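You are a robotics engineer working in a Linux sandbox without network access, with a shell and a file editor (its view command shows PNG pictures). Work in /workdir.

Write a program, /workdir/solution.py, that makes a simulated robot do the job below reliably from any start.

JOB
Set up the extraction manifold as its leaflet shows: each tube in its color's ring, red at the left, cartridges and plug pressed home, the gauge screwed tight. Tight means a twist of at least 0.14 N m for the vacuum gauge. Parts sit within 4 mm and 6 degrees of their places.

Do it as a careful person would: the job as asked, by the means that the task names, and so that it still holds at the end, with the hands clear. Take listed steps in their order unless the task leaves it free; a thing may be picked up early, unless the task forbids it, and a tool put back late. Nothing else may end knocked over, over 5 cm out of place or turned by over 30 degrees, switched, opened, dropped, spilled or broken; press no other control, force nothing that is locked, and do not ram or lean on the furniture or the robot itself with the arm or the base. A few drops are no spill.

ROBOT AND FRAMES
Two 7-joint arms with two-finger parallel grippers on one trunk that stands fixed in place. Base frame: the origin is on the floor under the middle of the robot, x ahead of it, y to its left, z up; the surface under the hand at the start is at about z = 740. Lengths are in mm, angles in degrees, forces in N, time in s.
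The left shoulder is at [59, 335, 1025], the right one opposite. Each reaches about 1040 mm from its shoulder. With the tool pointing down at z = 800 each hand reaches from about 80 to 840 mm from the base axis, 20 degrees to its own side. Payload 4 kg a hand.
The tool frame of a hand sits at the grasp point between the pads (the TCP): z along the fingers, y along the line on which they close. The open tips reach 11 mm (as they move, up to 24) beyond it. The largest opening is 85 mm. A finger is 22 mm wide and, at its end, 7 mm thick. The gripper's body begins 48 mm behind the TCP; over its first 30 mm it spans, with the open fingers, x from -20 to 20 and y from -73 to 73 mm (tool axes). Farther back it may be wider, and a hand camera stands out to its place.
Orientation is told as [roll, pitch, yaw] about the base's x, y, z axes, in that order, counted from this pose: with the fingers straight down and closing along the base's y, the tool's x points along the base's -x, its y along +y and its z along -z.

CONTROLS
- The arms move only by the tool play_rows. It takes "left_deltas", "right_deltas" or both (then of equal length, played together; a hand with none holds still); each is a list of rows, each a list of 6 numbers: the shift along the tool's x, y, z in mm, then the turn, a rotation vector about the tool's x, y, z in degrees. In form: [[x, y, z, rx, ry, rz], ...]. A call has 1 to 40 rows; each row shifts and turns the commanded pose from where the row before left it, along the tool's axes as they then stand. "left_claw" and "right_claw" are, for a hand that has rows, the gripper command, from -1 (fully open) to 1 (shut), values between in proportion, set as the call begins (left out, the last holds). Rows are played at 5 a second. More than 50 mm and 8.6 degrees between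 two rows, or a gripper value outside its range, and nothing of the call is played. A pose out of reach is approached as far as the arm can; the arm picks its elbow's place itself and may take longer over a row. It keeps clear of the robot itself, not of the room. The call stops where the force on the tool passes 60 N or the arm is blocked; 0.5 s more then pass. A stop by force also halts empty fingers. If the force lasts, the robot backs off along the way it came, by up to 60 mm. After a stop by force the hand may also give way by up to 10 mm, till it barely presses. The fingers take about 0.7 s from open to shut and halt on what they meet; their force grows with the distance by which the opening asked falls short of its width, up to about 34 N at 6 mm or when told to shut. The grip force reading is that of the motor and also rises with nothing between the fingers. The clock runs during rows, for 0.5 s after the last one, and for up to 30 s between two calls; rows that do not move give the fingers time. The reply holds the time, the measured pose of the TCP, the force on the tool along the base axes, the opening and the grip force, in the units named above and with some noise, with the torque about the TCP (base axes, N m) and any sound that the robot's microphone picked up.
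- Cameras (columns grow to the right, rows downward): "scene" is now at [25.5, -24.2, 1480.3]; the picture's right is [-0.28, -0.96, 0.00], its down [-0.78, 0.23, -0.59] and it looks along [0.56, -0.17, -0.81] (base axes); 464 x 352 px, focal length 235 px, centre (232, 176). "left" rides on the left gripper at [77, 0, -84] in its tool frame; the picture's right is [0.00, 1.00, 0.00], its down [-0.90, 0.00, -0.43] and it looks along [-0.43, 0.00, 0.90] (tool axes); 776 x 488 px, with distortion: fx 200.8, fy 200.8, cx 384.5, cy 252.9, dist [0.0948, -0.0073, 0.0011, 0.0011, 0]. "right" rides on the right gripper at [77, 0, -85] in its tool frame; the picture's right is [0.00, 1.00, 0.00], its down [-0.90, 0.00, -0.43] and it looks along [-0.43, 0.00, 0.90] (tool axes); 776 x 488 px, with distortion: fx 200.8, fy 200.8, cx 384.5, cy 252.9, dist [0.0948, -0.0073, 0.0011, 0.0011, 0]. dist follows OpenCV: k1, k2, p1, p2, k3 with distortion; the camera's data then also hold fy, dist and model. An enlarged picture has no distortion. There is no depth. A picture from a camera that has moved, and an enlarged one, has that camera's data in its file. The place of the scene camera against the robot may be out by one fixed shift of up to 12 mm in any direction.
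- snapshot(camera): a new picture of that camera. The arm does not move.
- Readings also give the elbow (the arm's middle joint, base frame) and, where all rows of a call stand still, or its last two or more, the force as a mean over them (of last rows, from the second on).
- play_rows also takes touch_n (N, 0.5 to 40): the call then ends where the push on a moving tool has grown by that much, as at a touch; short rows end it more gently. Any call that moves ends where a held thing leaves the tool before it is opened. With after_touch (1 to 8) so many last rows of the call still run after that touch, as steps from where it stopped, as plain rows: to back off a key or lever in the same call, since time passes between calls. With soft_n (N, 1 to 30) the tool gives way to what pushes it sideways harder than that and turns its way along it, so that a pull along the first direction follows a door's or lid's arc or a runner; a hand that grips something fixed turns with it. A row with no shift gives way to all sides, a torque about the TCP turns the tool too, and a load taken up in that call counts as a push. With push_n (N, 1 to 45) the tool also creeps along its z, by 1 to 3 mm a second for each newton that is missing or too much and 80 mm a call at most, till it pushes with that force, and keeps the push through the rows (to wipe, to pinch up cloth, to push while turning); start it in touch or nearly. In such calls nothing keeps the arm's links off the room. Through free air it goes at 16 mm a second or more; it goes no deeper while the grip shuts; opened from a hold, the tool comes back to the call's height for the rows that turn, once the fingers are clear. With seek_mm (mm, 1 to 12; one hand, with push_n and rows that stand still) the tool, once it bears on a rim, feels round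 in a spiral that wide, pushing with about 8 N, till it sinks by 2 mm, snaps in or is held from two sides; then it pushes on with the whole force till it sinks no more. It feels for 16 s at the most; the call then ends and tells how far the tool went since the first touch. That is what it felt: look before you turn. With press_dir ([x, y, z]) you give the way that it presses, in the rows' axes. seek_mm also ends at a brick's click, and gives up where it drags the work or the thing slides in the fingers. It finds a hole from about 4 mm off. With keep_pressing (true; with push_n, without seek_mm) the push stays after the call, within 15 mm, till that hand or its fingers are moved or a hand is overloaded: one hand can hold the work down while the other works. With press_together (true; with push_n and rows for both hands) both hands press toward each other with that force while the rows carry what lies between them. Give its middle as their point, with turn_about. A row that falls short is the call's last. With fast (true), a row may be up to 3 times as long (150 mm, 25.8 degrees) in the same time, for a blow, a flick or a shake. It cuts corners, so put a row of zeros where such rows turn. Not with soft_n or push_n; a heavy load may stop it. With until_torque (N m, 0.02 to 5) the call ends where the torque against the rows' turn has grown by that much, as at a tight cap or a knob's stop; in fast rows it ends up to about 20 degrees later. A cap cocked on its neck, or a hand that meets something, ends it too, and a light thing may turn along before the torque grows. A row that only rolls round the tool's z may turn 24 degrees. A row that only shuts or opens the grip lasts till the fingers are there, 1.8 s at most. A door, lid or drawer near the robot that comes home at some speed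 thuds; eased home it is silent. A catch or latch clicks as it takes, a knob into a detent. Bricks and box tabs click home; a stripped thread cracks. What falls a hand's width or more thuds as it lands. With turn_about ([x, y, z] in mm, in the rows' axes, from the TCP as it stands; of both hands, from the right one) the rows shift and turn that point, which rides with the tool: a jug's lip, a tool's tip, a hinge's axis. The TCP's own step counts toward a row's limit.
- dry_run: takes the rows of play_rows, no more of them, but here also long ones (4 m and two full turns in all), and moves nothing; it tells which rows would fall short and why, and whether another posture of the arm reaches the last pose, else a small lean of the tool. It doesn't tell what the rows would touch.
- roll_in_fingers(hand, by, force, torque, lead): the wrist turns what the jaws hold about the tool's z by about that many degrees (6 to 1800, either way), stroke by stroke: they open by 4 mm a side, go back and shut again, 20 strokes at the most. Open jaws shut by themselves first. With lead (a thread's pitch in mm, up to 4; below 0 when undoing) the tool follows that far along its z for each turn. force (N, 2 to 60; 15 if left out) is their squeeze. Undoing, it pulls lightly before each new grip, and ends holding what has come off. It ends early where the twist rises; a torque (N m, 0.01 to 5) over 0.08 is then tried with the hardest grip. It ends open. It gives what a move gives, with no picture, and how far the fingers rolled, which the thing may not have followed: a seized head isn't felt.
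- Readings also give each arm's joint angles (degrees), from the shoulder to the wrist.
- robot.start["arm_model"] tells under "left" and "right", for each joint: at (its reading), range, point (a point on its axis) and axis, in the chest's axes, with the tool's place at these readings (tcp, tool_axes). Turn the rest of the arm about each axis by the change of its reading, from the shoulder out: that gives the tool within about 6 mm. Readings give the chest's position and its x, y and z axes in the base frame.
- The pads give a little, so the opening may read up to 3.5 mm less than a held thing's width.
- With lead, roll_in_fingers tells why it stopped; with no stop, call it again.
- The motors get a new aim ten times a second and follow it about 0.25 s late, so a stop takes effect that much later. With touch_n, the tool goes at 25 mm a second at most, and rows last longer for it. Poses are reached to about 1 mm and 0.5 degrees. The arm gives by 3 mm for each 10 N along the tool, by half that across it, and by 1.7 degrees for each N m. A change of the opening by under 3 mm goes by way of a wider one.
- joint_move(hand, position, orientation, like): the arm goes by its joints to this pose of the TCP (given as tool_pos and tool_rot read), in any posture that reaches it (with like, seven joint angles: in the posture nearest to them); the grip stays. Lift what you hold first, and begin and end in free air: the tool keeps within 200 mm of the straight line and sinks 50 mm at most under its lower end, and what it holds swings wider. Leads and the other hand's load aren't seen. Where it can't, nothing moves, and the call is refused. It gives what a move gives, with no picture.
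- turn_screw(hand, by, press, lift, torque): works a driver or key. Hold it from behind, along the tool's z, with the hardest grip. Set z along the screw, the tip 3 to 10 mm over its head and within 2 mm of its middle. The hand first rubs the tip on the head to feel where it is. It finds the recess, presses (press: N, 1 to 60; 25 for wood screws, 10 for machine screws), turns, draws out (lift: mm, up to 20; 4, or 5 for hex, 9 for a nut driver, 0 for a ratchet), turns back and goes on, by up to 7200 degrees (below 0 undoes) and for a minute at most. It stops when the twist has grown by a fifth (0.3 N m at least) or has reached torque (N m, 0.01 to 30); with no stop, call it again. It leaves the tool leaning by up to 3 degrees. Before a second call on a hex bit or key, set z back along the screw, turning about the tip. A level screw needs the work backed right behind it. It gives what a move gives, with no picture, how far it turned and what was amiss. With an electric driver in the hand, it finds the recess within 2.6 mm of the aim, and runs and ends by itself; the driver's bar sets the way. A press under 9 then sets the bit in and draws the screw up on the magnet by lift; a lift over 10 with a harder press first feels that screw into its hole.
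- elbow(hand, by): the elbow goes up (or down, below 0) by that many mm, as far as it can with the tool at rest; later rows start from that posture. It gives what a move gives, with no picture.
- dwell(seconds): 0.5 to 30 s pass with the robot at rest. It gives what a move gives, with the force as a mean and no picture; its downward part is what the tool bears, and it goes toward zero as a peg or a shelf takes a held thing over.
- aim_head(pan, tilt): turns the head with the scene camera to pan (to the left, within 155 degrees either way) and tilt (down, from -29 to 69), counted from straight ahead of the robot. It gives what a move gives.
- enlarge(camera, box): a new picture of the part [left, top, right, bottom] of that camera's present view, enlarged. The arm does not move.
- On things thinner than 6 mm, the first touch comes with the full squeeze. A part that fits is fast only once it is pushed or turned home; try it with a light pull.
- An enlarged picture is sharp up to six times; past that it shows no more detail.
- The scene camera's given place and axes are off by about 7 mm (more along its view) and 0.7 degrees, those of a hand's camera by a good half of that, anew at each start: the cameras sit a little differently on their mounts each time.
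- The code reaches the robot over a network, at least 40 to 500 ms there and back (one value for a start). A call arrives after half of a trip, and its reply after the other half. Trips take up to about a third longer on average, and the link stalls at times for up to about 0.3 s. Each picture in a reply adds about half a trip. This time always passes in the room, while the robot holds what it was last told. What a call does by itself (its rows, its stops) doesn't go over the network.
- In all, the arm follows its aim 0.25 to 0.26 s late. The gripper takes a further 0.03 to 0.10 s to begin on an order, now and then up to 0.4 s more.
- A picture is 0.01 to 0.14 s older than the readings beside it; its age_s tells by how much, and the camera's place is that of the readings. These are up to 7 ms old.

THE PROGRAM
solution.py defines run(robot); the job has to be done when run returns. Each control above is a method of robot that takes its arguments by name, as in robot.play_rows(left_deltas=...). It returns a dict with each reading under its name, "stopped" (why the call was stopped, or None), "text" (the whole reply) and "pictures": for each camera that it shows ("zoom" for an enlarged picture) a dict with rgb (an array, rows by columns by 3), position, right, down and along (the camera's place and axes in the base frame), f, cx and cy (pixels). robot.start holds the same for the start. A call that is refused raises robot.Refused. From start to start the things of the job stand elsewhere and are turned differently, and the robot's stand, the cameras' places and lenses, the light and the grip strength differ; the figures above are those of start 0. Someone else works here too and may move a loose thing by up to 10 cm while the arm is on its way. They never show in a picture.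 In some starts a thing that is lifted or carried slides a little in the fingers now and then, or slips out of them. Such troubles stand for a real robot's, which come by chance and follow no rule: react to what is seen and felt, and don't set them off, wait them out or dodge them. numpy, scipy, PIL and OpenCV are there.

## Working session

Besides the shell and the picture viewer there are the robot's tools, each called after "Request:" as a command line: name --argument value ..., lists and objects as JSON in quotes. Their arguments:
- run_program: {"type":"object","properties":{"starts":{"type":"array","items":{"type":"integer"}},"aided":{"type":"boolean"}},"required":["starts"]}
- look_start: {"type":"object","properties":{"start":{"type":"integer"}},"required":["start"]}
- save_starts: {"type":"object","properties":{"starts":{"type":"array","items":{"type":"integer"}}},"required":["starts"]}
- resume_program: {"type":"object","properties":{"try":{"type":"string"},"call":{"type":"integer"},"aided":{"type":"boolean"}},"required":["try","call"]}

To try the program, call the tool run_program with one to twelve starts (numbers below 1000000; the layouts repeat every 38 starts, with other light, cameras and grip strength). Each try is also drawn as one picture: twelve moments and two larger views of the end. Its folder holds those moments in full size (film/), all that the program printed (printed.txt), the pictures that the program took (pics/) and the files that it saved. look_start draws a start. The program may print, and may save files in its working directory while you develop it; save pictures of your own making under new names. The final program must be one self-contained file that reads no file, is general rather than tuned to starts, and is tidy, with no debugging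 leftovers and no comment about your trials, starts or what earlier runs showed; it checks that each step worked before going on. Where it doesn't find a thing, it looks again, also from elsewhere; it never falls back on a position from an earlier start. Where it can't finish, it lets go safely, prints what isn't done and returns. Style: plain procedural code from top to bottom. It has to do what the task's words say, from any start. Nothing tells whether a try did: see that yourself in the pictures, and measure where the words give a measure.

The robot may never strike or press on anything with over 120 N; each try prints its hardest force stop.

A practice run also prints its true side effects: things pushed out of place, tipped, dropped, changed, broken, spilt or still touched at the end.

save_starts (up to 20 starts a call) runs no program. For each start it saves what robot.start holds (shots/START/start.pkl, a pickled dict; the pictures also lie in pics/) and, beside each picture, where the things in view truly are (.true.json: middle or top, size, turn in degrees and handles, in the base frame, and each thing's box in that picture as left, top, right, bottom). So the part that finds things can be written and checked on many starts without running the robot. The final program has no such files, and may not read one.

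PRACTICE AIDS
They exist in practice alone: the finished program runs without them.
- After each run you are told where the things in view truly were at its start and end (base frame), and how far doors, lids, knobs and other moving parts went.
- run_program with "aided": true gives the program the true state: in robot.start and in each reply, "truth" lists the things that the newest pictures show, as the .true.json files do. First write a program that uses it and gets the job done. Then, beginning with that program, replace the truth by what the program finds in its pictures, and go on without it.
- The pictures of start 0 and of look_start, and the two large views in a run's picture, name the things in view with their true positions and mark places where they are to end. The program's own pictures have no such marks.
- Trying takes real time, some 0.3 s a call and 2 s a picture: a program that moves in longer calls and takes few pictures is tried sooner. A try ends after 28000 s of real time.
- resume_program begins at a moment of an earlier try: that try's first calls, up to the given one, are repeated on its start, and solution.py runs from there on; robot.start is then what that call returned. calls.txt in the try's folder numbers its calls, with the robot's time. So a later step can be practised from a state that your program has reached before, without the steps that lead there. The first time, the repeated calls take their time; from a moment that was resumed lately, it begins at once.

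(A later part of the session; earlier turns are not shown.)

```bash
cd /workdir; cat src/70_job.py
```

```text
# ---------------------------------------------------------------- handling the parts

TIGHT = 0.19    # N m: the twist that the gauge needs, and a margin for the noise of the reading
PATIENCE = 14   # tries in a row that bring no part to its seat
STEPS = [["rack"], *[[name] for name in ROUND[:4]], ["lid"], list(ROUND[4:8]), ["plug"], ["gauge"]]


def close_look(hand, name):
    point, radius = (spot(things[name], z=40), 190) if name in LARGE else (middle(kind_of(name), things[name]), 105)
    return past_fingers(look(hand, point, radius))


def come_to(hand, name, tool, joints, opening):
    """Brings the open fingers round a thing, after a last look at it, and returns the tool's pose there."""
    park(other_than(hand))
    state["hand"] = hand
    travel(hand, tool @ shift(z=-BACK), joints)
    set_fingers(hand, opening)
    before = things[name]
    if track(name, [close_look(hand, name)]) > 4.5:
        raise lost(f"the {name} has moved")
    tool = things[name] @ inverse(before) @ tool
    if not glide(hand, tool @ shift(z=-20), touch_n=4)["stopped"]:
        glide(hand, tool, 2, touch_n=4)
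    miss = step_between(tool, tool_pose(hand))
    log("at", name, miss, reading(hand, "force"), "opening", opening)  # dev
    if norm(miss[:3]) > 3.5:
        back_off(hand)
        raise lost(f"the way to the {name} is blocked")
    if state["reply"]["stopped"]:
        glide(hand, tool_pose(hand) @ shift(z=-0.8))
    return tool


def back_off(hand):
    glide(hand, state["aim"][hand] @ shift(z=-25), 5)
    glide(hand, state["aim"][hand] @ shift(z=25 - BACK))


def take_hold(hand, name, width, opening):
    set_fingers(hand, 0)
    log("grip", reading(hand, "gripper_width"), reading(hand, "grasp_force"), reading(hand, "force"))  # dev
    if abs(reading(hand, "gripper_width") - width + 0.5) > 4:
        set_fingers(hand, max(opening, reading(hand, "gripper_width") + GAP))
        back_off(hand)
        if name in ROUND and not is_placed(name):
            state["missed"].append(things.pop(name))
        raise lost(f"the fingers did not get hold of the {name}")


def pick(plan):
    name, hand, width = plan["name"], plan["hand"], plan["width"]
    log("PICK", name, hand, "cost %.1f" % plan["cost"], "w", width, "tilt %.0f" % (180 - tilt_of(plan["tool"])), "part", spot(things[name]), "pitch %.0f" % np.degrees(np.arctan2(*((inverse(plan["tool"]) @ things[name])[[0, 2], 2] * (1, -1)))))  # dev
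    opening = roomy_opening(name, plan["tool"], width)
    tool = come_to(hand, name, plan["tool"], plan["joints"], opening)
    take_hold(hand, name, width, opening)
    grip = inverse(tool @ nudge(step_between(tool, tool_pose(hand)) * (1, 0, 1, 0, 1, 0))) @ things[name]
    off_centre = spot(grip, z=KINDS[kind_of(name)].get("length", 0) / 2)[1]
    state.update(held=name, width=width, grip=shift(y=-off_centre) @ grip, misses=0)
    state["doubted"].discard(name)
    lift(45)


def lift(height):
    """Raises the held thing straight up, and further while it is still among others."""
    hand = state["hand"]
    glide(hand, shift(z=height) @ state["aim"][hand], 6)
    corners = np.vstack(hulls(kind_of(state["held"])))
    if clearance(things[state["held"]], np.c_[corners, np.zeros(len(corners))]) < 6:
        glide(hand, shift(z=50) @ state["aim"][hand], 10)


def bring_over(place, joints, base, rise):
    """Brings the held thing over a place, by way of a look at its base and at the grip; returns the tool's goal."""
    name, hand = state["held"], state["hand"]
    park(other_than(hand))
    over = shift(z=rise) @ place @ inverse(state["grip"])
    target = spot(place, z=KINDS[kind_of(name)]["mouth"])
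    travel(hand, *plan_peek(hand, over, joints, target, 110 if name in LARGE else 45))
    eye, load = spot(tool_pose(hand) @ state["lens"][hand][1]), middle(kind_of(name), things[name])
    beside = side_views([load, target], [tool_pose(hand), over, place @ inverse(state["grip"])],
                        260 if name in LARGE else 170)
    view = look(hand, eye + 100 * unit(unit(load - eye) + unit(target - eye)), 110)
    slid = track_held([view, *beside], tool_pose(hand))
    things[name] = tool_pose(hand) @ state["grip"]
    if base:
        before = things[base]
        if track(base, [past_fingers(view), *beside]) > 5:
            raise Setback(f"the {base} has moved")
        place = things[base] @ inverse(before) @ place
    if slid is None and name not in state["doubted"]:
        state["doubted"].add(name)
        raise Setback(f"the {name} does not show in the fingers")
    if slid and slid > (14 if name in LARGE else 6):
        raise Setback(f"the {name} has slid in the fingers")
    tool = place @ inverse(state["grip"])
    glide(hand, shift(z=rise) @ tool)
    return tool


def short_of(tool):
    return spot(tool_pose(state["hand"]))[2] - spot(tool)[2]


def lower(tool, mouth):
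    """Lowers the held thing, slowly where it enters and where it lands, and says whether it has touched."""
    hand = state["hand"]
    if short_of(tool) < mouth + 14 or not glide(hand, shift(z=mouth + 12) @ tool, touch_n=4)["stopped"]:
        heights = np.r_[np.arange(mouth + 11, mouth - 5, -1.4), np.arange(mouth - 6, 5, -20), np.arange(5, -5, -1.2)]
        heights = heights[(heights == np.minimum.accumulate(heights)) & (heights > -5) & (heights < short_of(tool))]
        follow(hand, shift(z=heights) @ tool, touch_n=2.5)
    log("lowered %.1f" % short_of(tool), "off", (spot(tool_pose(hand)) - spot(tool))[:2], reading(hand, "force"), bool(state["reply"]["stopped"]))  # dev
    return bool(state["reply"]["stopped"])


def press(tool, force):
    """Presses the held thing down till it bears with this force, but no further than the arm gives at its seat."""
    follow(state["hand"], shift(z=np.arange(short_of(tool) - 0.7, -0.5 * force, -0.7)) @ tool, touch_n=force)
    log("pressed %.1f" % short_of(tool), reading(state["hand"], "force"), bool(state["reply"]["stopped"]))  # dev


def seek_hole(tool):
    """Feels round on the rim on which the held thing stands; returns the tool's goal over where it has come to be."""
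    hand = state["hand"]
    play(hand, np.zeros((10, 6)), push_n=9, seek_mm=3, press_dir=(-tool_pose(hand)[2, :3]).tolist())
    log("sought %.1f" % short_of(tool), (spot(tool_pose(hand)) - spot(tool))[:2], reading(hand, "force"))  # dev
    if reading(hand, "force")[2] > 3:
        glide(hand, shift(z=0.2 * reading(hand, "force")[2]) @ state["aim"][hand])
    return shift(z=-short_of(tool)) @ tool_pose(hand)


def feel_in(tool, mouth, slack):
    """Lowers the held thing into a hole; where it lands on the rim, tries again all round."""
    hand = state["hand"]
    ahead = turn("z", yaw_of(tool_pose(hand)))
    for x, y in ((0, 0), (1.4, 0), (-1.4, 0), (0, 1.4), (0, -1.4), (2.8, 0), (-2.8, 0)):
        lower(shift(*spot(ahead, x, y)) @ tool, mouth)
        if short_of(tool) < slack:
            return True
        if abs(short_of(tool) - mouth) > 6:
            return False
        glide(hand, shift(z=10) @ state["aim"][hand], 5)
    return False


def thread_in(tool, mouth, slack):
    """Lowers the held thing into a shallow port; where it may have landed on the rim, feels for the hole."""
    if not lower(tool, mouth) or short_of(tool) > mouth + 5:
        return False
    landing = short_of(tool)
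    return landing > -4 and (landing < slack or -4 < short_of(seek_hole(tool)) < max(slack, landing - 2))


def snap_in(tool, mouth, slack):
    """Lowers the held thing into its port and presses till it snaps; on the rim, it feels for the hole."""
    state["heard"] = ""
    if lower(tool, mouth) and -4 < short_of(tool) < mouth + 5 or "snap" in state["heard"]:
        press(tool, 12)
        if "snap" not in state["heard"] and short_of(tool) > slack + 1:
            tool = seek_hole(tool)
        if "snap" not in state["heard"] and -slack - 0.5 < short_of(tool) < mouth - 1:
            press(tool, 17)
    note(state["robot"].dwell(seconds=0.5))
    return "snap" in state["heard"]


def let_go(pose):
    name, hand = state["held"], state["hand"]
    state["held"], things[name] = None, pose
    set_fingers(hand, roomy_opening(name, tool_pose(hand), state["width"]))
    back_off(hand)


def confirm(name):
    """Looks whether a thing that has been let go sits in its seat."""
    kind, seat, view = kind_of(name), things[name], close_look(state["hand"], name)
    pose = fit(kind, seat, [view], np.array([3, 3, 2, 1.5, 1.5, 2] if name in LARGE else [0.7, 0.7, 1, 1, 1, 0.1]))
    score, seen = match(kind, pose, [view])
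    log("confirm", name, "%.2f %.2f" % (score, seen), step_between(seat, pose), view["number"])  # dev
    note_fit(view, name, pose)  # dev
    if score < 0.65 or seat_under(name, pose) is None:
        raise lost(f"the {name} may not sit in its place")
    if name in LARGE:
        things[name] = shift(*spot(pose)[:2], spot(seat)[2]) @ turn("z", yaw_of(pose))
    state["placed"].append(name)


def seat_held():
    """Puts the held thing into a free seat; returns False if this grip reaches none."""
    name = state["held"]
    kind, seats = KINDS[kind_of(name)], free_seats(name)
    k, joints = plan_put(seats, kind["rise"])
    if k is None:
        return False
    tool = bring_over(seats[k], joints, kind["base"], kind["rise"])
    put_in = {"cartridge": snap_in, "plug": snap_in, "gauge": thread_in}.get(kind_of(name), feel_in)
    if not put_in(tool, kind["mouth"], kind["slack"]):
        lift(max(kind["rise"] - short_of(tool), 10))
        state["misses"] += 1
        raise Setback(f"the {name} does not go in")
    let_go(tool @ state["grip"])
    confirm(name)
    return True


def set_down(places, onward):
    """Puts the held thing down to wait."""
    name = state["held"]
    base = "holder" if "tube" in name and "holder" in things else None
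    k, joints = plan_put(places, 60, onward)
    if k is None and name in ROUND:
        base, (places, falls) = None, makeshift_places(name)
        k, joints = plan_put(places, 60, falls / 3)
    if k is None:
        raise Setback(f"there is no room to put the {name} down")
    tool = bring_over(places[k], joints, base, 100 if base else 60)
    if not (feel_in(tool, 27, 6) if base else feel_in(tool, 10, 16)):
        lift(60)
        raise lost(f"something is in the way of the {name}")
    let_go(settled(kind_of(name), tool @ state["grip"]) if name in ROUND else tool @ state["grip"])


def leaning_on(name):
    """A loose round part that rests on this thing, or None."""
    for other in ROUND:
        if name in LARGE and other in things and not is_placed(other) and tilt_of(things[other]) > 15:
            balls = spine(kind_of(other))
            points = carry(inverse(things[name]) @ things[other], balls[:, :3])
            if ((gap_to(KINDS[name]["solids"], points) < balls[:, 3] + 2.5) & (points[:, 2] > 24)).any():
                return other
    return None


def choose_pick(names):
    """The pick that takes one of some like things to its seat, or else to where it can be gripped better."""
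    other = leaning_on(names[0])
    if other:
        plan = plan_pick(other, spun(kind_of(other), resting_places(other)), 60)
        if plan["cost"] < np.inf:
            return plan
    plan = min((plan_pick(name, free_seats(name), KINDS[kind_of(name)]["rise"]) for name in names), key=cost_of)
    for name in names:
        if plan["cost"] == np.inf:
            places, onward = waiting_places(name)
            plan = plan_pick(name, places, 60, onward)
    if plan["cost"] == np.inf:
        raise lost(f"no grip reaches the {kind_of(names[0])}")
    return plan


def advance(names):
    """Takes one of some like things a step further."""
    known = [name for name in names if name in things]
    if not known or "tank" not in things:
        raise lost(f"the {'tank' if known else kind_of(names[0])} is not in sight")
    if not state["held"]:
        pick(choose_pick(known))
    name = state["held"]
    if name not in names:
        set_down(spun(kind_of(name), resting_places(name)), 0)
    elif state["misses"] >= 3 or not seat_held():
        set_down(*waiting_places(name))


def twist_on(hand, point):
    """The mean torque about the upright through a point."""
    torques = []
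    for _ in range(6):
        note(state["robot"].dwell(seconds=0.5))
        lever = (spot(tool_pose(hand)) - point) / 1000
        torques.append(reading(hand, "torque")[2] + np.cross(lever, reading(hand, "force"))[2])
    return np.mean(torques)


def plan_strokes():
    """The hand, its pose where a stroke on the gauge begins, the joints behind that, and the stroke's angle."""
    heading, pitch = grid(np.arange(0, 360, 10), (0, -8, 8, -16, 16, -26, 26))
    centre = shift(*spot(things["gauge"], z=27)) @ turn("z", yaw_of(things["tank"]))
    tools = centre @ turn("z", heading) @ turn("y", pitch) @ FINGERS_DOWN @ shift(z=4 - finger_reach(40))
    room = crowding("gauge", tools, np.full(len(tools), 48 - GAP), 0).reshape(36, -1)
    plans = []
    for hand, angle in itertools.product(HANDS, (60, 40, 20)):
        turned = [centre @ turn("z", -angle * part) @ inverse(centre) @ tools for part in (0.5, 1)]
        joints, costs = solve_arm(hand, np.stack([tools @ shift(z=-BACK), tools, *turned], 1))
        costs += np.max([np.roll(room, k, 0) for k in range(angle // 10 + 1)], 0).ravel()
        costs += (pitch / 12) ** 2 + 160 / angle + 0.5 * (hand != state["hand"])
        plans.append((costs.min(), hand, tools[costs.argmin()], joints[costs.argmin(), 0], angle))
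    cost, *plan = min(plans, key=lambda plan: plan[0])
    log("STROKES cost %.1f" % cost, plan[0], plan[3], "tilt %.0f" % (180 - tilt_of(plan[1])))  # dev
    if cost == np.inf:
        raise lost("no hand can turn the gauge")
    return plan


def tighten():
    """Screws the gauge in, stroke by stroke; once it is snug, in small steps till the twist is measured as tight."""
    hand, tool, joints, angle = plan_strokes()
    tool = come_to(hand, "gauge", tool, joints, 48)
    axis = shift(*spot(things["gauge"]))
    tool, twists, screwed, snug = inverse(axis) @ tool, [0.0], 0, False

    def stroke(degrees):
        return axis @ shift(z=-min((screwed + degrees) * 0.004, 4.2)) @ turn("z", -degrees) @ tool

    def give_way():
        axis[:3, 3] += reading(hand, "force") * (0.08, 0.08, 0.15)

    while screwed < 1800 and state["tight"] is None:
        take_hold(hand, "gauge", 40, 48)
        give_way()
        turned = 0
        if not snug:
            snug = follow(hand, [stroke(k * angle / 10) for k in range(1, 11)], until_torque=0.13)["stopped"]
            turned = -yaw_of(tool_pose(hand) @ inverse(tool))
            log("stroke", reading(hand, "force"), reading(hand, "torque").round(2).tolist(), spot(tool_pose(hand)) - spot(stroke(turned)))  # dev
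            if snug:
                axis[:3, 3] += spot(tool_pose(hand)) - spot(stroke(turned))
            give_way()
        while snug and turned < angle - 2 and state["tight"] is None:
            turned += 3
            glide(hand, stroke(turned))
            twists.append(twist_on(hand, spot(axis)))
            log("twist %.0f %.3f" % (screwed + turned, twists[-1]), reading(hand, "force"))  # dev
            give_way()
            snug = max(twists[-2:]) > 0.05 or len(twists) % 4
            if twists[-1] >= TIGHT or min(twists[-8:]) >= 0.16:
                state["tight"] = twists[-1]
        set_fingers(hand, 48)
        screwed += turned
        if state["tight"] is None:
            glide(hand, stroke(0))
    back_off(hand)
    state["stale"] = True
    if state["tight"] is None:
        raise Setback("the gauge's thread does not take")


def leave():
    """Puts down whatever is still held, and takes both hands out of the way."""
    for _ in range(3):
        try:
            if state["held"]:
                set_down(spun(kind_of(state["held"]), resting_places(state["held"])), 0)
            for hand in (state["hand"], *HANDS):
                park(hand)
            return
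        except Setback:
            state["attempt"] += 1
    if state["held"]:
        glide(state["hand"], shift(z=-350) @ tool_pose(state["hand"]), touch_n=3)
        let_go(things[state["held"]])


def begin(robot):
    things.clear()
    things["leaflet"] = shift(900, 500, TABLE) @ turn("y", -60)
    state.update(robot=robot, reply=robot.start, held=None, hand="right", placed=[], missed=[], doubted=set(),
                 stale=True, calibrated=False, heard="", attempt=0, tight=None, chance=np.random.default_rng(0))
    state["calls"] = 0  # dev
    state["aim"] = {hand: tool_pose(hand) for hand in HANDS}
    state["mount"] = {hand: np.eye(4) for hand in HANDS}
    state["lens"] = {}
    for hand in HANDS:
        lens = robot.start["pictures"][hand]
        state["lens"][hand] = (lens, inverse(tool_pose(hand)) @ new_view(hand, lens)["camera"])
    learn_arms(robot.start)


def run(robot):
    begin(robot)
    most_placed = 0
    while state["attempt"] < PATIENCE:
        try:
            if state["stale"]:
                survey()
            steps = [[name for name in names if not is_placed(name)] for names in STEPS]
            if any(steps):
                state["tight"] = state["tight"] if is_placed("gauge") else None
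                advance(next(names for names in steps if names))
            elif state["tight"] is None:
                tighten()
            else:
                break
        except Setback as setback:
            print(f"Trying again: {setback}.")
            log("SETBACK", setback)  # dev
        state["attempt"] += 1
        if len(state["placed"]) > most_placed:
            most_placed, state["attempt"] = len(state["placed"]), 0
            state["doubted"].clear()
    leave()
    undone = [f"the {name} in its place" for names in STEPS for name in names if not is_placed(name)]
    undone += ["the gauge screwed tight"] * (state["tight"] is None)
    if undone:
        print("Not done:", ", ".join(undone) + ".")
    else:
        print(f"The manifold is set up; the gauge is tight at {state['tight']:.2f} N m.")
```

```bash
cd /workdir; cat src/10_head.py src/20_models.py
```

```text
"""Sets up the solid phase extraction manifold as its leaflet shows.

Order of work: the rack into the tank (red ring away from the valve block), the four tubes, the lid,
the four cartridges, the vent plug in the rear port, the vacuum gauge in the front port.
Things are found by fitting outline models to the hand cameras' pictures. Grips and paths are
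chosen against a model of the arms and the bench. Lengths are in mm, poses are 4 x 4 matrices.
"""
import functools
import itertools
import time  # dev

import cv2
import numpy as np
from scipy.ndimage import map_coordinates
from scipy.spatial.transform import Rotation

TABLE = 740.0
HANDS = ("left", "right")
UP = np.array([0.0, 0.0, 1.0])
FINGERS_DOWN = np.diag([-1.0, 1.0, -1.0, 1.0])

state = {}      # the robot, its newest readings, its arms and cameras, what it holds and what is done
things = {}     # name -> pose


class Setback(Exception):
    """A step did not work out; it may be tried again."""


# ---------------------------------------------------------------- poses

def shift(x=0.0, y=0.0, z=0.0):
    x, y, z = np.broadcast_arrays(x, y, z)
    pose = np.tile(np.eye(4), x.shape + (1, 1))
    pose[..., :3, 3] = np.stack([x, y, z], -1)
    return pose


def turn(axis, degrees):
    angle = np.radians(np.asarray(degrees, float))
    i, j = {"x": (1, 2), "y": (2, 0), "z": (0, 1)}[axis]
    pose = np.tile(np.eye(4), angle.shape + (1, 1))
    pose[..., i, i] = pose[..., j, j] = np.cos(angle)
    pose[..., j, i] = np.sin(angle)
    pose[..., i, j] = -np.sin(angle)
    return pose


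def nudge(step):
    """The pose of a shift (mm) and a rotation vector (degrees)."""
    pose = shift(*step[:3])
    pose[:3, :3] = cv2.Rodrigues(np.radians(np.array(step[3:6], float)))[0]
    return pose


def step_between(a, b):
    change = inverse(a) @ b
    return np.r_[change[:3, 3], Rotation.from_matrix(change[:3, :3]).as_rotvec(degrees=True)]


def carry(pose, points):
    return np.asarray(points, float) @ np.swapaxes(pose[..., :3, :3], -1, -2) + pose[..., None, :3, 3]


def spot(pose, x=0.0, y=0.0, z=0.0):
    return pose[..., :3, :3] @ np.array([x, y, z]) + pose[..., :3, 3]


def norm(v):
    return np.linalg.norm(v, axis=-1)


def unit(v):
    return v / (norm(v)[..., None] + 1e-9)


def dot(a, b):
    return (a * b).sum(-1)


def yaw_of(pose):
    return np.degrees(np.arctan2(pose[1, 0], pose[0, 0]))


def tilt_of(pose):
    return np.degrees(np.arccos(np.clip(pose[..., 2, 2], -1, 1)))


def along(origin, axis):
    """A pose with this origin and z axis whose y axis is level."""
    heading = np.degrees(np.arctan2(axis[..., 1], axis[..., 0]))
    tilt = np.degrees(np.arccos(np.clip(axis[..., 2], -1, 1)))
    return shift(*np.moveaxis(origin, -1, 0)) @ turn("z", heading) @ turn("y", tilt)


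def grid(*axes):
    return np.array(list(itertools.product(*axes)), float).T


def inverse(pose):
    return np.linalg.inv(pose)


# ---------------------------------------------------------------- the things

HUES = {"red": (190, 50, 45), "yellow": (200, 160, 50), "green": (50, 130, 70), "blue": (50, 80, 160),
        "teal": (40, 100, 125), "purple": (110, 70, 150)}
SHADES = [*HUES, "light", "dark", "glass", "busy"]
RING_COLOURS = ("red", "yellow", "green", "blue")
ROW = (-57.0, -19.0, 19.0, 57.0)        # rings of the rack and ports of the lid, along their length
PLUG_PORT, GAUGE_PORT = (134.0, 26.0), (134.0, -26.0)
WIDE_SOCKETS = [(x, y) for x in (-24.2, 21.8) for y in (-92.4, -48.4, -4.4, 39.6)]
SMALL_SOCKETS = [(-24.2, 89.5), (24.8, 89.5)]


def samples(shade, x, y, z, radius, angle, spun=1, upright=0, out=(1, 0), face=(0, 0), back=(0, 0), limit=0.1):
    """Points of an outline at which a shade falls off towards `out`, one row each.

    A point lies at `radius` and `angle` from (x, y, z); a spun one counts its angle from the viewer's side.
    Directions are (radial, axial). A point shows when `face` looks at the viewer and `back` does not.
    """
    limit = limit if any(face) else -1
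    columns = (x, y, z, radius, np.radians(angle), spun, upright, *out, *face, *back, limit, SHADES.index(shade))
    return np.stack(np.broadcast_arrays(*columns), -1).reshape(-1, len(columns)).astype(float)


def circle(shade, radius, z, at=(0, 0), count=16, face=(0, 1), **sides):
    return samples(shade, *at, z, radius, (np.arange(count) + 0.5) * 360 / count, face=face, **sides)


def flanks(shade, radius, low, high, at=(0, 0), count=4, **sides):
    heights = low + (high - low) * (np.arange(count) + 0.5) / count
    return samples(shade, *at, heights, radius, np.array([[-90], [90]]), upright=1, **sides)


def corner(shade, radius, z, end, at=(0, 0), count=16):
    """The edge of a cylinder's upper (1) or lower (-1) end, where it stands against the background."""
    return np.vstack([circle(shade, radius, z, at, count, out=(1, end), face=face, back=back, limit=0)
                      for face, back in (((0, end), (1, 0)), ((1, 0), (0, end)))])


def band(shade, radius, low, high, count):
    rims = [circle(shade, radius, z, count=20, out=(0, end), face=(1, 0)) for z, end in ((low, -1), (high, 1))]
    return np.vstack([flanks(shade, radius, low, high, count=count), *rims])


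def frame(shade, x0, x1, half, z, sides="ends long", step=14, **facing):
    """The edges of a level rectangle."""
    rows = []
    facing = {"face": (0, 1), "spun": 0} | facing
    if "long" in sides:
        xs = np.arange(x0 + 5, x1 - 4, step)
        rows += [samples(shade, xs, sign * half, z, 0, 90 * sign, **facing) for sign in (-1, 1)]
    ys = np.linspace(5 - half, half - 5, int(2 * half / step) + 2)
    rows += [samples(shade, x, ys, z, 0, angle, **facing)
             for x, angle, side in ((x0, 180, "first"), (x1, 0, "last")) if side in sides or "ends" in sides]
    return np.vstack(rows)


def block(x0, x1, half, low, high, y=0.0):
    """A solid: its middle (x, y), its bottom and top, its half lengths and the radius that rounds it."""
    return [(x0 + x1) / 2, y, low, high, (x1 - x0) / 2, half, 0]


def drum(radius, low, high, at=(0, 0)):
    return [*at, low, high, 0, 0, radius]


def tank_kind(*rim):
    return {
        "outline": np.vstack([
            *rim, frame("dark", 112, 154, 40, 35.4, "long last", 9, back=(1, 0)),
            frame("teal", -103.5, 157.7, 42.7, 4.7, face=(1, 0), out=(1, -1), limit=0),
            *[circle("yellow", 9.5, 48.5, port, back=(1, 0)) for port in (PLUG_PORT, GAUGE_PORT)],
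            *[circle("yellow", 3.6, 46.8, port, out=(-1, 0)) for port in (PLUG_PORT, GAUGE_PORT)]]),
        "marks": [("yellow", 6, (*port, 48)) for port in (PLUG_PORT, GAUGE_PORT)], "clear": 0.8,
        "solids": np.array([
            block(-104, 158, 43, 0, 12), block(100, 154, 40, 0, 40), block(154, 176, 5, 21, 33),
            block(-100, 100, 2.5, 0, 97, 34.5), block(-100, 100, 2.5, 0, 97, -34.5), block(-100, -95, 37, 0, 97),
            block(95, 100, 37, 0, 97), drum(9, 40, 49, PLUG_PORT), drum(9, 40, 49, GAUGE_PORT)])}


def tube_kind(colour, x):
    return {
        "outline": np.vstack([band(colour, 7.9, 52.6, 69.6, 6), flanks("dark", 8, 8, 48, count=3),
                              corner("dark", 8, 75.5, 1, count=8)]),
        "in hand": [flanks("glass", 7.5, 0, 36, count=5), corner("glass", 7.5, 2.5, -1, count=32)],
        "marks": [(colour, 6, 61, 6, 6)], "clear": 0.62, "solids": np.array([drum(8, 0, 75)]), "length": 75,
        "holds": [(45, 75, 8)], "base": "rack", "seats": [(x, 0, 4)], "mouth": 41, "slack": 3, "rise": 115}


def barrel(shade, radius, tip):
    return np.vstack([flanks(shade, radius, 13, 70, count=12), flanks(shade, tip, 1, 8),
                      corner(shade, tip - 0.6, 1.9 - tip, -1, count=6)])


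def stem_end(shade, z):
    return samples(shade, 0, 0, z, 3.2, np.arange(-75, 76, 25), out=(1, -1), face=(0, -1), limit=-0.8)


# outline, marks: what a thing looks like, and the patches by which it is first noticed
# in hand:        more of its outline, for when it is held up against any background
# clear:          the share of the outline that a clear picture bears out
# length, holds:  round parts only; their origin is the lower end, and they may be held at (bottom, top, radius)
# base, seats:    the thing it goes into, and where
# mouth, slack:   how far above its seat it enters, and how far above it a stop still counts as home
# rise:           from what height above its seat it is clear of its neighbours
KINDS = {
    "leaflet": {"solids": np.array([block(-120, 310, 480, -300, 2, -270)])},
    "tank": tank_kind(frame("dark", -99, 99, 36, 96.2), frame("dark", -95.1, 95.1, 32.1, 96.2, out=(-1, 0))),
    "covered tank": tank_kind(),
    "holder": {
        "outline": np.vstack([*[circle("light", 14.1, 30.7, at, 12) for at in WIDE_SOCKETS],
                              *[circle("light", 10, 18.6, at, 12) for at in SMALL_SOCKETS],
                              frame("dark", -45, 45, 113.2, 1.6)]),
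        "marks": [("dark", 5, (*at, 30)) for at in WIDE_SOCKETS] + [("dark", 5, (*at, 18)) for at in SMALL_SOCKETS],
        "clear": 0.67,
        "solids": np.array([block(-44, 44, 112, 0, 5), *[drum(14, 5, 32, at) for at in WIDE_SOCKETS],
                            *[drum(10, 5, 20, at) for at in SMALL_SOCKETS]])},
    "rack": {
        "outline": np.vstack([circle(colour, radius, 45.9, (x, 0), out=(out, 0))
                              for colour, x in zip(RING_COLOURS, ROW) for radius, out in ((15.3, 1), (11, -1))]),
        "marks": [(colour, 11, (x, 0, 46)) for colour, x in zip(RING_COLOURS, ROW)], "clear": 0.9,
        "solids": np.array([block(-92, 92, 29, 0, 4), block(-81, 81, 22, 0, 46),
                            block(-86, -80, 12, 0, 80), block(80, 86, 12, 0, 80)]),
        "base": "tank", "seats": [(0, 0, 14)], "mouth": 83, "slack": 5, "rise": 115},
    "lid": {
        "outline": np.vstack([
            *[part for x in ROW for part in (corner("teal", 7, 52.2, 1, (x, 0)), corner("teal", 6.5, 42.7, -1, (x, 0)),
                                             flanks("teal", 6.5, 43, 52, (x, 0), 1))],
            frame("light", -99.8, 99.8, 36.8, 26.8, back=(1, 0)),
            frame("light", -99.8, 99.8, 36.8, 20.5, face=(1, 0), out=(1, -1), limit=0)]),
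        "marks": [("teal", 5, (x, 0, 49)) for x in ROW[:2]], "clear": 0.83,
        "solids": np.array([block(-95, 95, 32, 0, 20), block(-100, 100, 37, 20, 27.5), block(-82, 82, 13, 27.5, 42),
                            *[drum(7.5, 42, 54, (x, 0)) for x in ROW]]),
        "base": "tank", "seats": [(0, 0, 77)], "mouth": 20, "slack": 6, "rise": 55},
    **{f"{colour} tube": tube_kind(colour, x) for colour, x in zip(RING_COLOURS, ROW)},
    "cartridge": {
        "outline": np.vstack([
            band("purple", 7.5, 49.4, 54.4, 3), flanks("light", 7.2, 14, 70, count=8), corner("light", 11, 74.7, 1),
            circle("light", 11, 74.7, limit=0.5), circle("light", 6.4, 74.7, count=12, out=(-1, 0), limit=0.5),
            flanks("light", 1.9, 1, 9, count=3), corner("light", 1.2, 0, -1, count=6)]),
        "in hand": [barrel("busy", 8.5, 2.7), barrel("glass", 7.4, 1.9), corner("busy", 11.6, 74, 1),
                    circle("busy", 11.7, 74.7, limit=0.3)],
        "marks": [("purple", 4, 52, 6.5, 8)], "clear": 0.55,
        "solids": np.array([drum(2, 0, 10), drum(7.8, 10, 72.5), drum(11, 72.5, 75)]), "length": 75,
        "holds": [(14, 72.5, 7.8), (72.5, 75, 11)],
        "base": "lid", "seats": [(x, 0, 43.5) for x in ROW], "mouth": 10.5, "slack": 1.5, "rise": 110},
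    "plug": {
        "outline": np.vstack([flanks("red", 7.4, 11, 26), corner("red", 7.5, 27.9, 1), corner("red", 7, 8.9, -1),
                              flanks("red", 3.8, 2, 7, count=3, face=(0, -1), limit=-0.6)]),
        "in hand": [stem_end("red", 1)],
        "marks": [("red", 6, 18, 0, 6)], "clear": 0.72,
        "solids": np.array([drum(4, 0, 9), drum(8, 9, 29)]), "length": 29, "holds": [(9, 28, 8)],
        "base": "tank", "seats": [(*PLUG_PORT, 41.5)], "mouth": 7.5, "slack": 1.5, "rise": 60},
    "gauge": {
        "outline": np.vstack([
            circle("light", 18.3, 35.3, count=24, limit=0.2), flanks("dark", 20.2, 20, 34),
            corner("dark", 20.3, 35.3, 1, count=24), corner("dark", 19.6, 17.8, -1, count=24),
            flanks("yellow", 3.7, 1, 8, count=3, face=(0, -1), limit=-0.4),
            flanks("yellow", 7, 10, 16, count=3, face=(0, -1), limit=-0.3)]),
        "in hand": [stem_end("yellow", 0)],
        "marks": [("light", 11, 36, 0, 14), ("dark", 12, 27, 0, 8), ("yellow", 5, 9, 0, 7)], "clear": 0.72,
        "solids": np.array([drum(4, 0, 9), drum(8, 9, 18), drum(20, 18, 36)]), "length": 36,
        "holds": [(18, 36, 20)],
        "base": "tank", "seats": [(*GAUGE_PORT, 46.5)], "mouth": 4, "slack": 1.8, "rise": 60},
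}
KINDS |= {f"held {name}": kind | {"outline": np.vstack([kind["outline"], *kind.get("in hand", [])])}
          for name, kind in KINDS.items() if "base" in kind}
SPINS = turn("z", np.arange(0, 360, 15))
LARGE = ("tank", "holder", "rack", "lid")
ROUND = (*[colour + " tube" for colour in RING_COLOURS], *[f"cartridge {k}" for k in (1, 2, 3, 4)], "plug", "gauge")


def kind_of(name):
    if name == "tank" and is_placed("lid"):
        return "covered tank"
    return name.rstrip(" 1234")


def is_placed(name):
    return name in state["placed"]


def under_lid(name):
    return is_placed("lid") and is_placed(name) and (name == "rack" or "tube" in name)


def middle(kind, pose):
    """The middle of the well-seen end of a round part, or the origin of a large thing."""
    return spot(pose, z=KINDS[kind].get("length", 0) * 0.68)


def lowest_point(kind, poses):
    """The height of a round part's lowest point."""
    solids, rise = KINDS[kind]["solids"], poses[..., 2, 2, None]
    ends = np.minimum(solids[:, 2] * rise, solids[:, 3] * rise) - solids[:, 6] * np.sqrt(1 - np.minimum(rise ** 2, 1))
    return poses[..., 2, 3] + ends.min(-1)


def hulls(kind):
    """For each solid of a thing, points whose hull it is."""
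    ring = np.c_[np.cos(np.arange(8) * np.pi / 4), np.sin(np.arange(8) * np.pi / 4)]
    return [np.array([(*((x, y) + np.sign(way.round(3)) * (half_x, half_y) + way * radius), z)
                      for way in ring for z in (low, high)])
            for x, y, low, high, half_x, half_y, radius in KINDS[kind]["solids"]]


def spine(kind):
    """Balls (x, y, z, radius) along the axis of a round part."""
    return np.array([(0, 0, z, radius) for *_, low, high, _, _, radius in KINDS[kind]["solids"]
                     for z in np.arange(low + 1, high, 4)])


def gap_to(solids, points):
    """How far points are from the nearest of some solids."""
    flat = np.maximum(np.abs(points[..., None, :2] - solids[:, :2]) - solids[:, 4:6], 0)
    side = np.hypot(flat[..., 0], flat[..., 1]) - solids[:, 6]
    rise = np.maximum(solids[:, 2] - points[..., None, 2], points[..., None, 2] - solids[:, 3])
    return (np.hypot(np.maximum(side, 0), np.maximum(rise, 0)) + np.minimum(np.maximum(side, rise), 0)).min(-1)


def clearance(poses, balls, without=(), most=25.0):
    """For each pose, the least gap between balls (x, y, z, radius) that ride on it and the known things."""
    points = carry(poses, balls[..., :3])
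    radii = np.broadcast_to(balls[..., 3], points.shape[:-1])
    gaps = np.full(radii.shape, most)
    for name, pose in things.items():
        if name not in without and name != state["held"]:
            corners = np.vstack(hulls(kind_of(name)))
            local = carry(inverse(pose), points)
            near = np.maximum(corners.min(0) - local, local - corners.max(0)).max(-1) < radii + most
            gaps[near] = np.minimum(gaps[near], gap_to(KINDS[kind_of(name)]["solids"], local[near]) - radii[near])
    return gaps.min(-1)


def spun(kind, poses):
    """The poses, each followed by those that the thing's symmetry makes the same."""
    turns = {"rack": SPINS[:1], "lid": SPINS[::12]}.get(kind, SPINS)
    return (np.reshape(poses, (-1, 1, 4, 4)) @ turns).reshape(-1, 4, 4)


def free_seats(name):
    """The seats that other things have left for this one, with all its spins."""
    kind = kind_of(name)
    seats = things[KINDS[kind]["base"]] @ shift(*np.transpose(KINDS[kind]["seats"]))
    taken = [spot(things[other]) for other in state["placed"] if other != name and kind_of(other) == kind]
    return spun(kind, [seat for seat in seats if all(norm(spot(seat) - at) > 15 for at in taken)])


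def seat_under(name, pose):
    """The seat in which a thing sits if it has this pose, or None."""
    kind, base = kind_of(name), KINDS[kind_of(name)].get("base")
    if base in things and (base == "tank" or is_placed(base)):
        for seat in free_seats(name):
            x, y, z = middle(kind, pose) - middle(kind, seat)
            straight = tilt_of(pose) < 9 if name in ROUND else norm(step_between(seat, pose)[3:]) < 4
            if np.hypot(x, y) < 5.5 and -8 < z < 3.2 and straight:
                return seat
    return None
```

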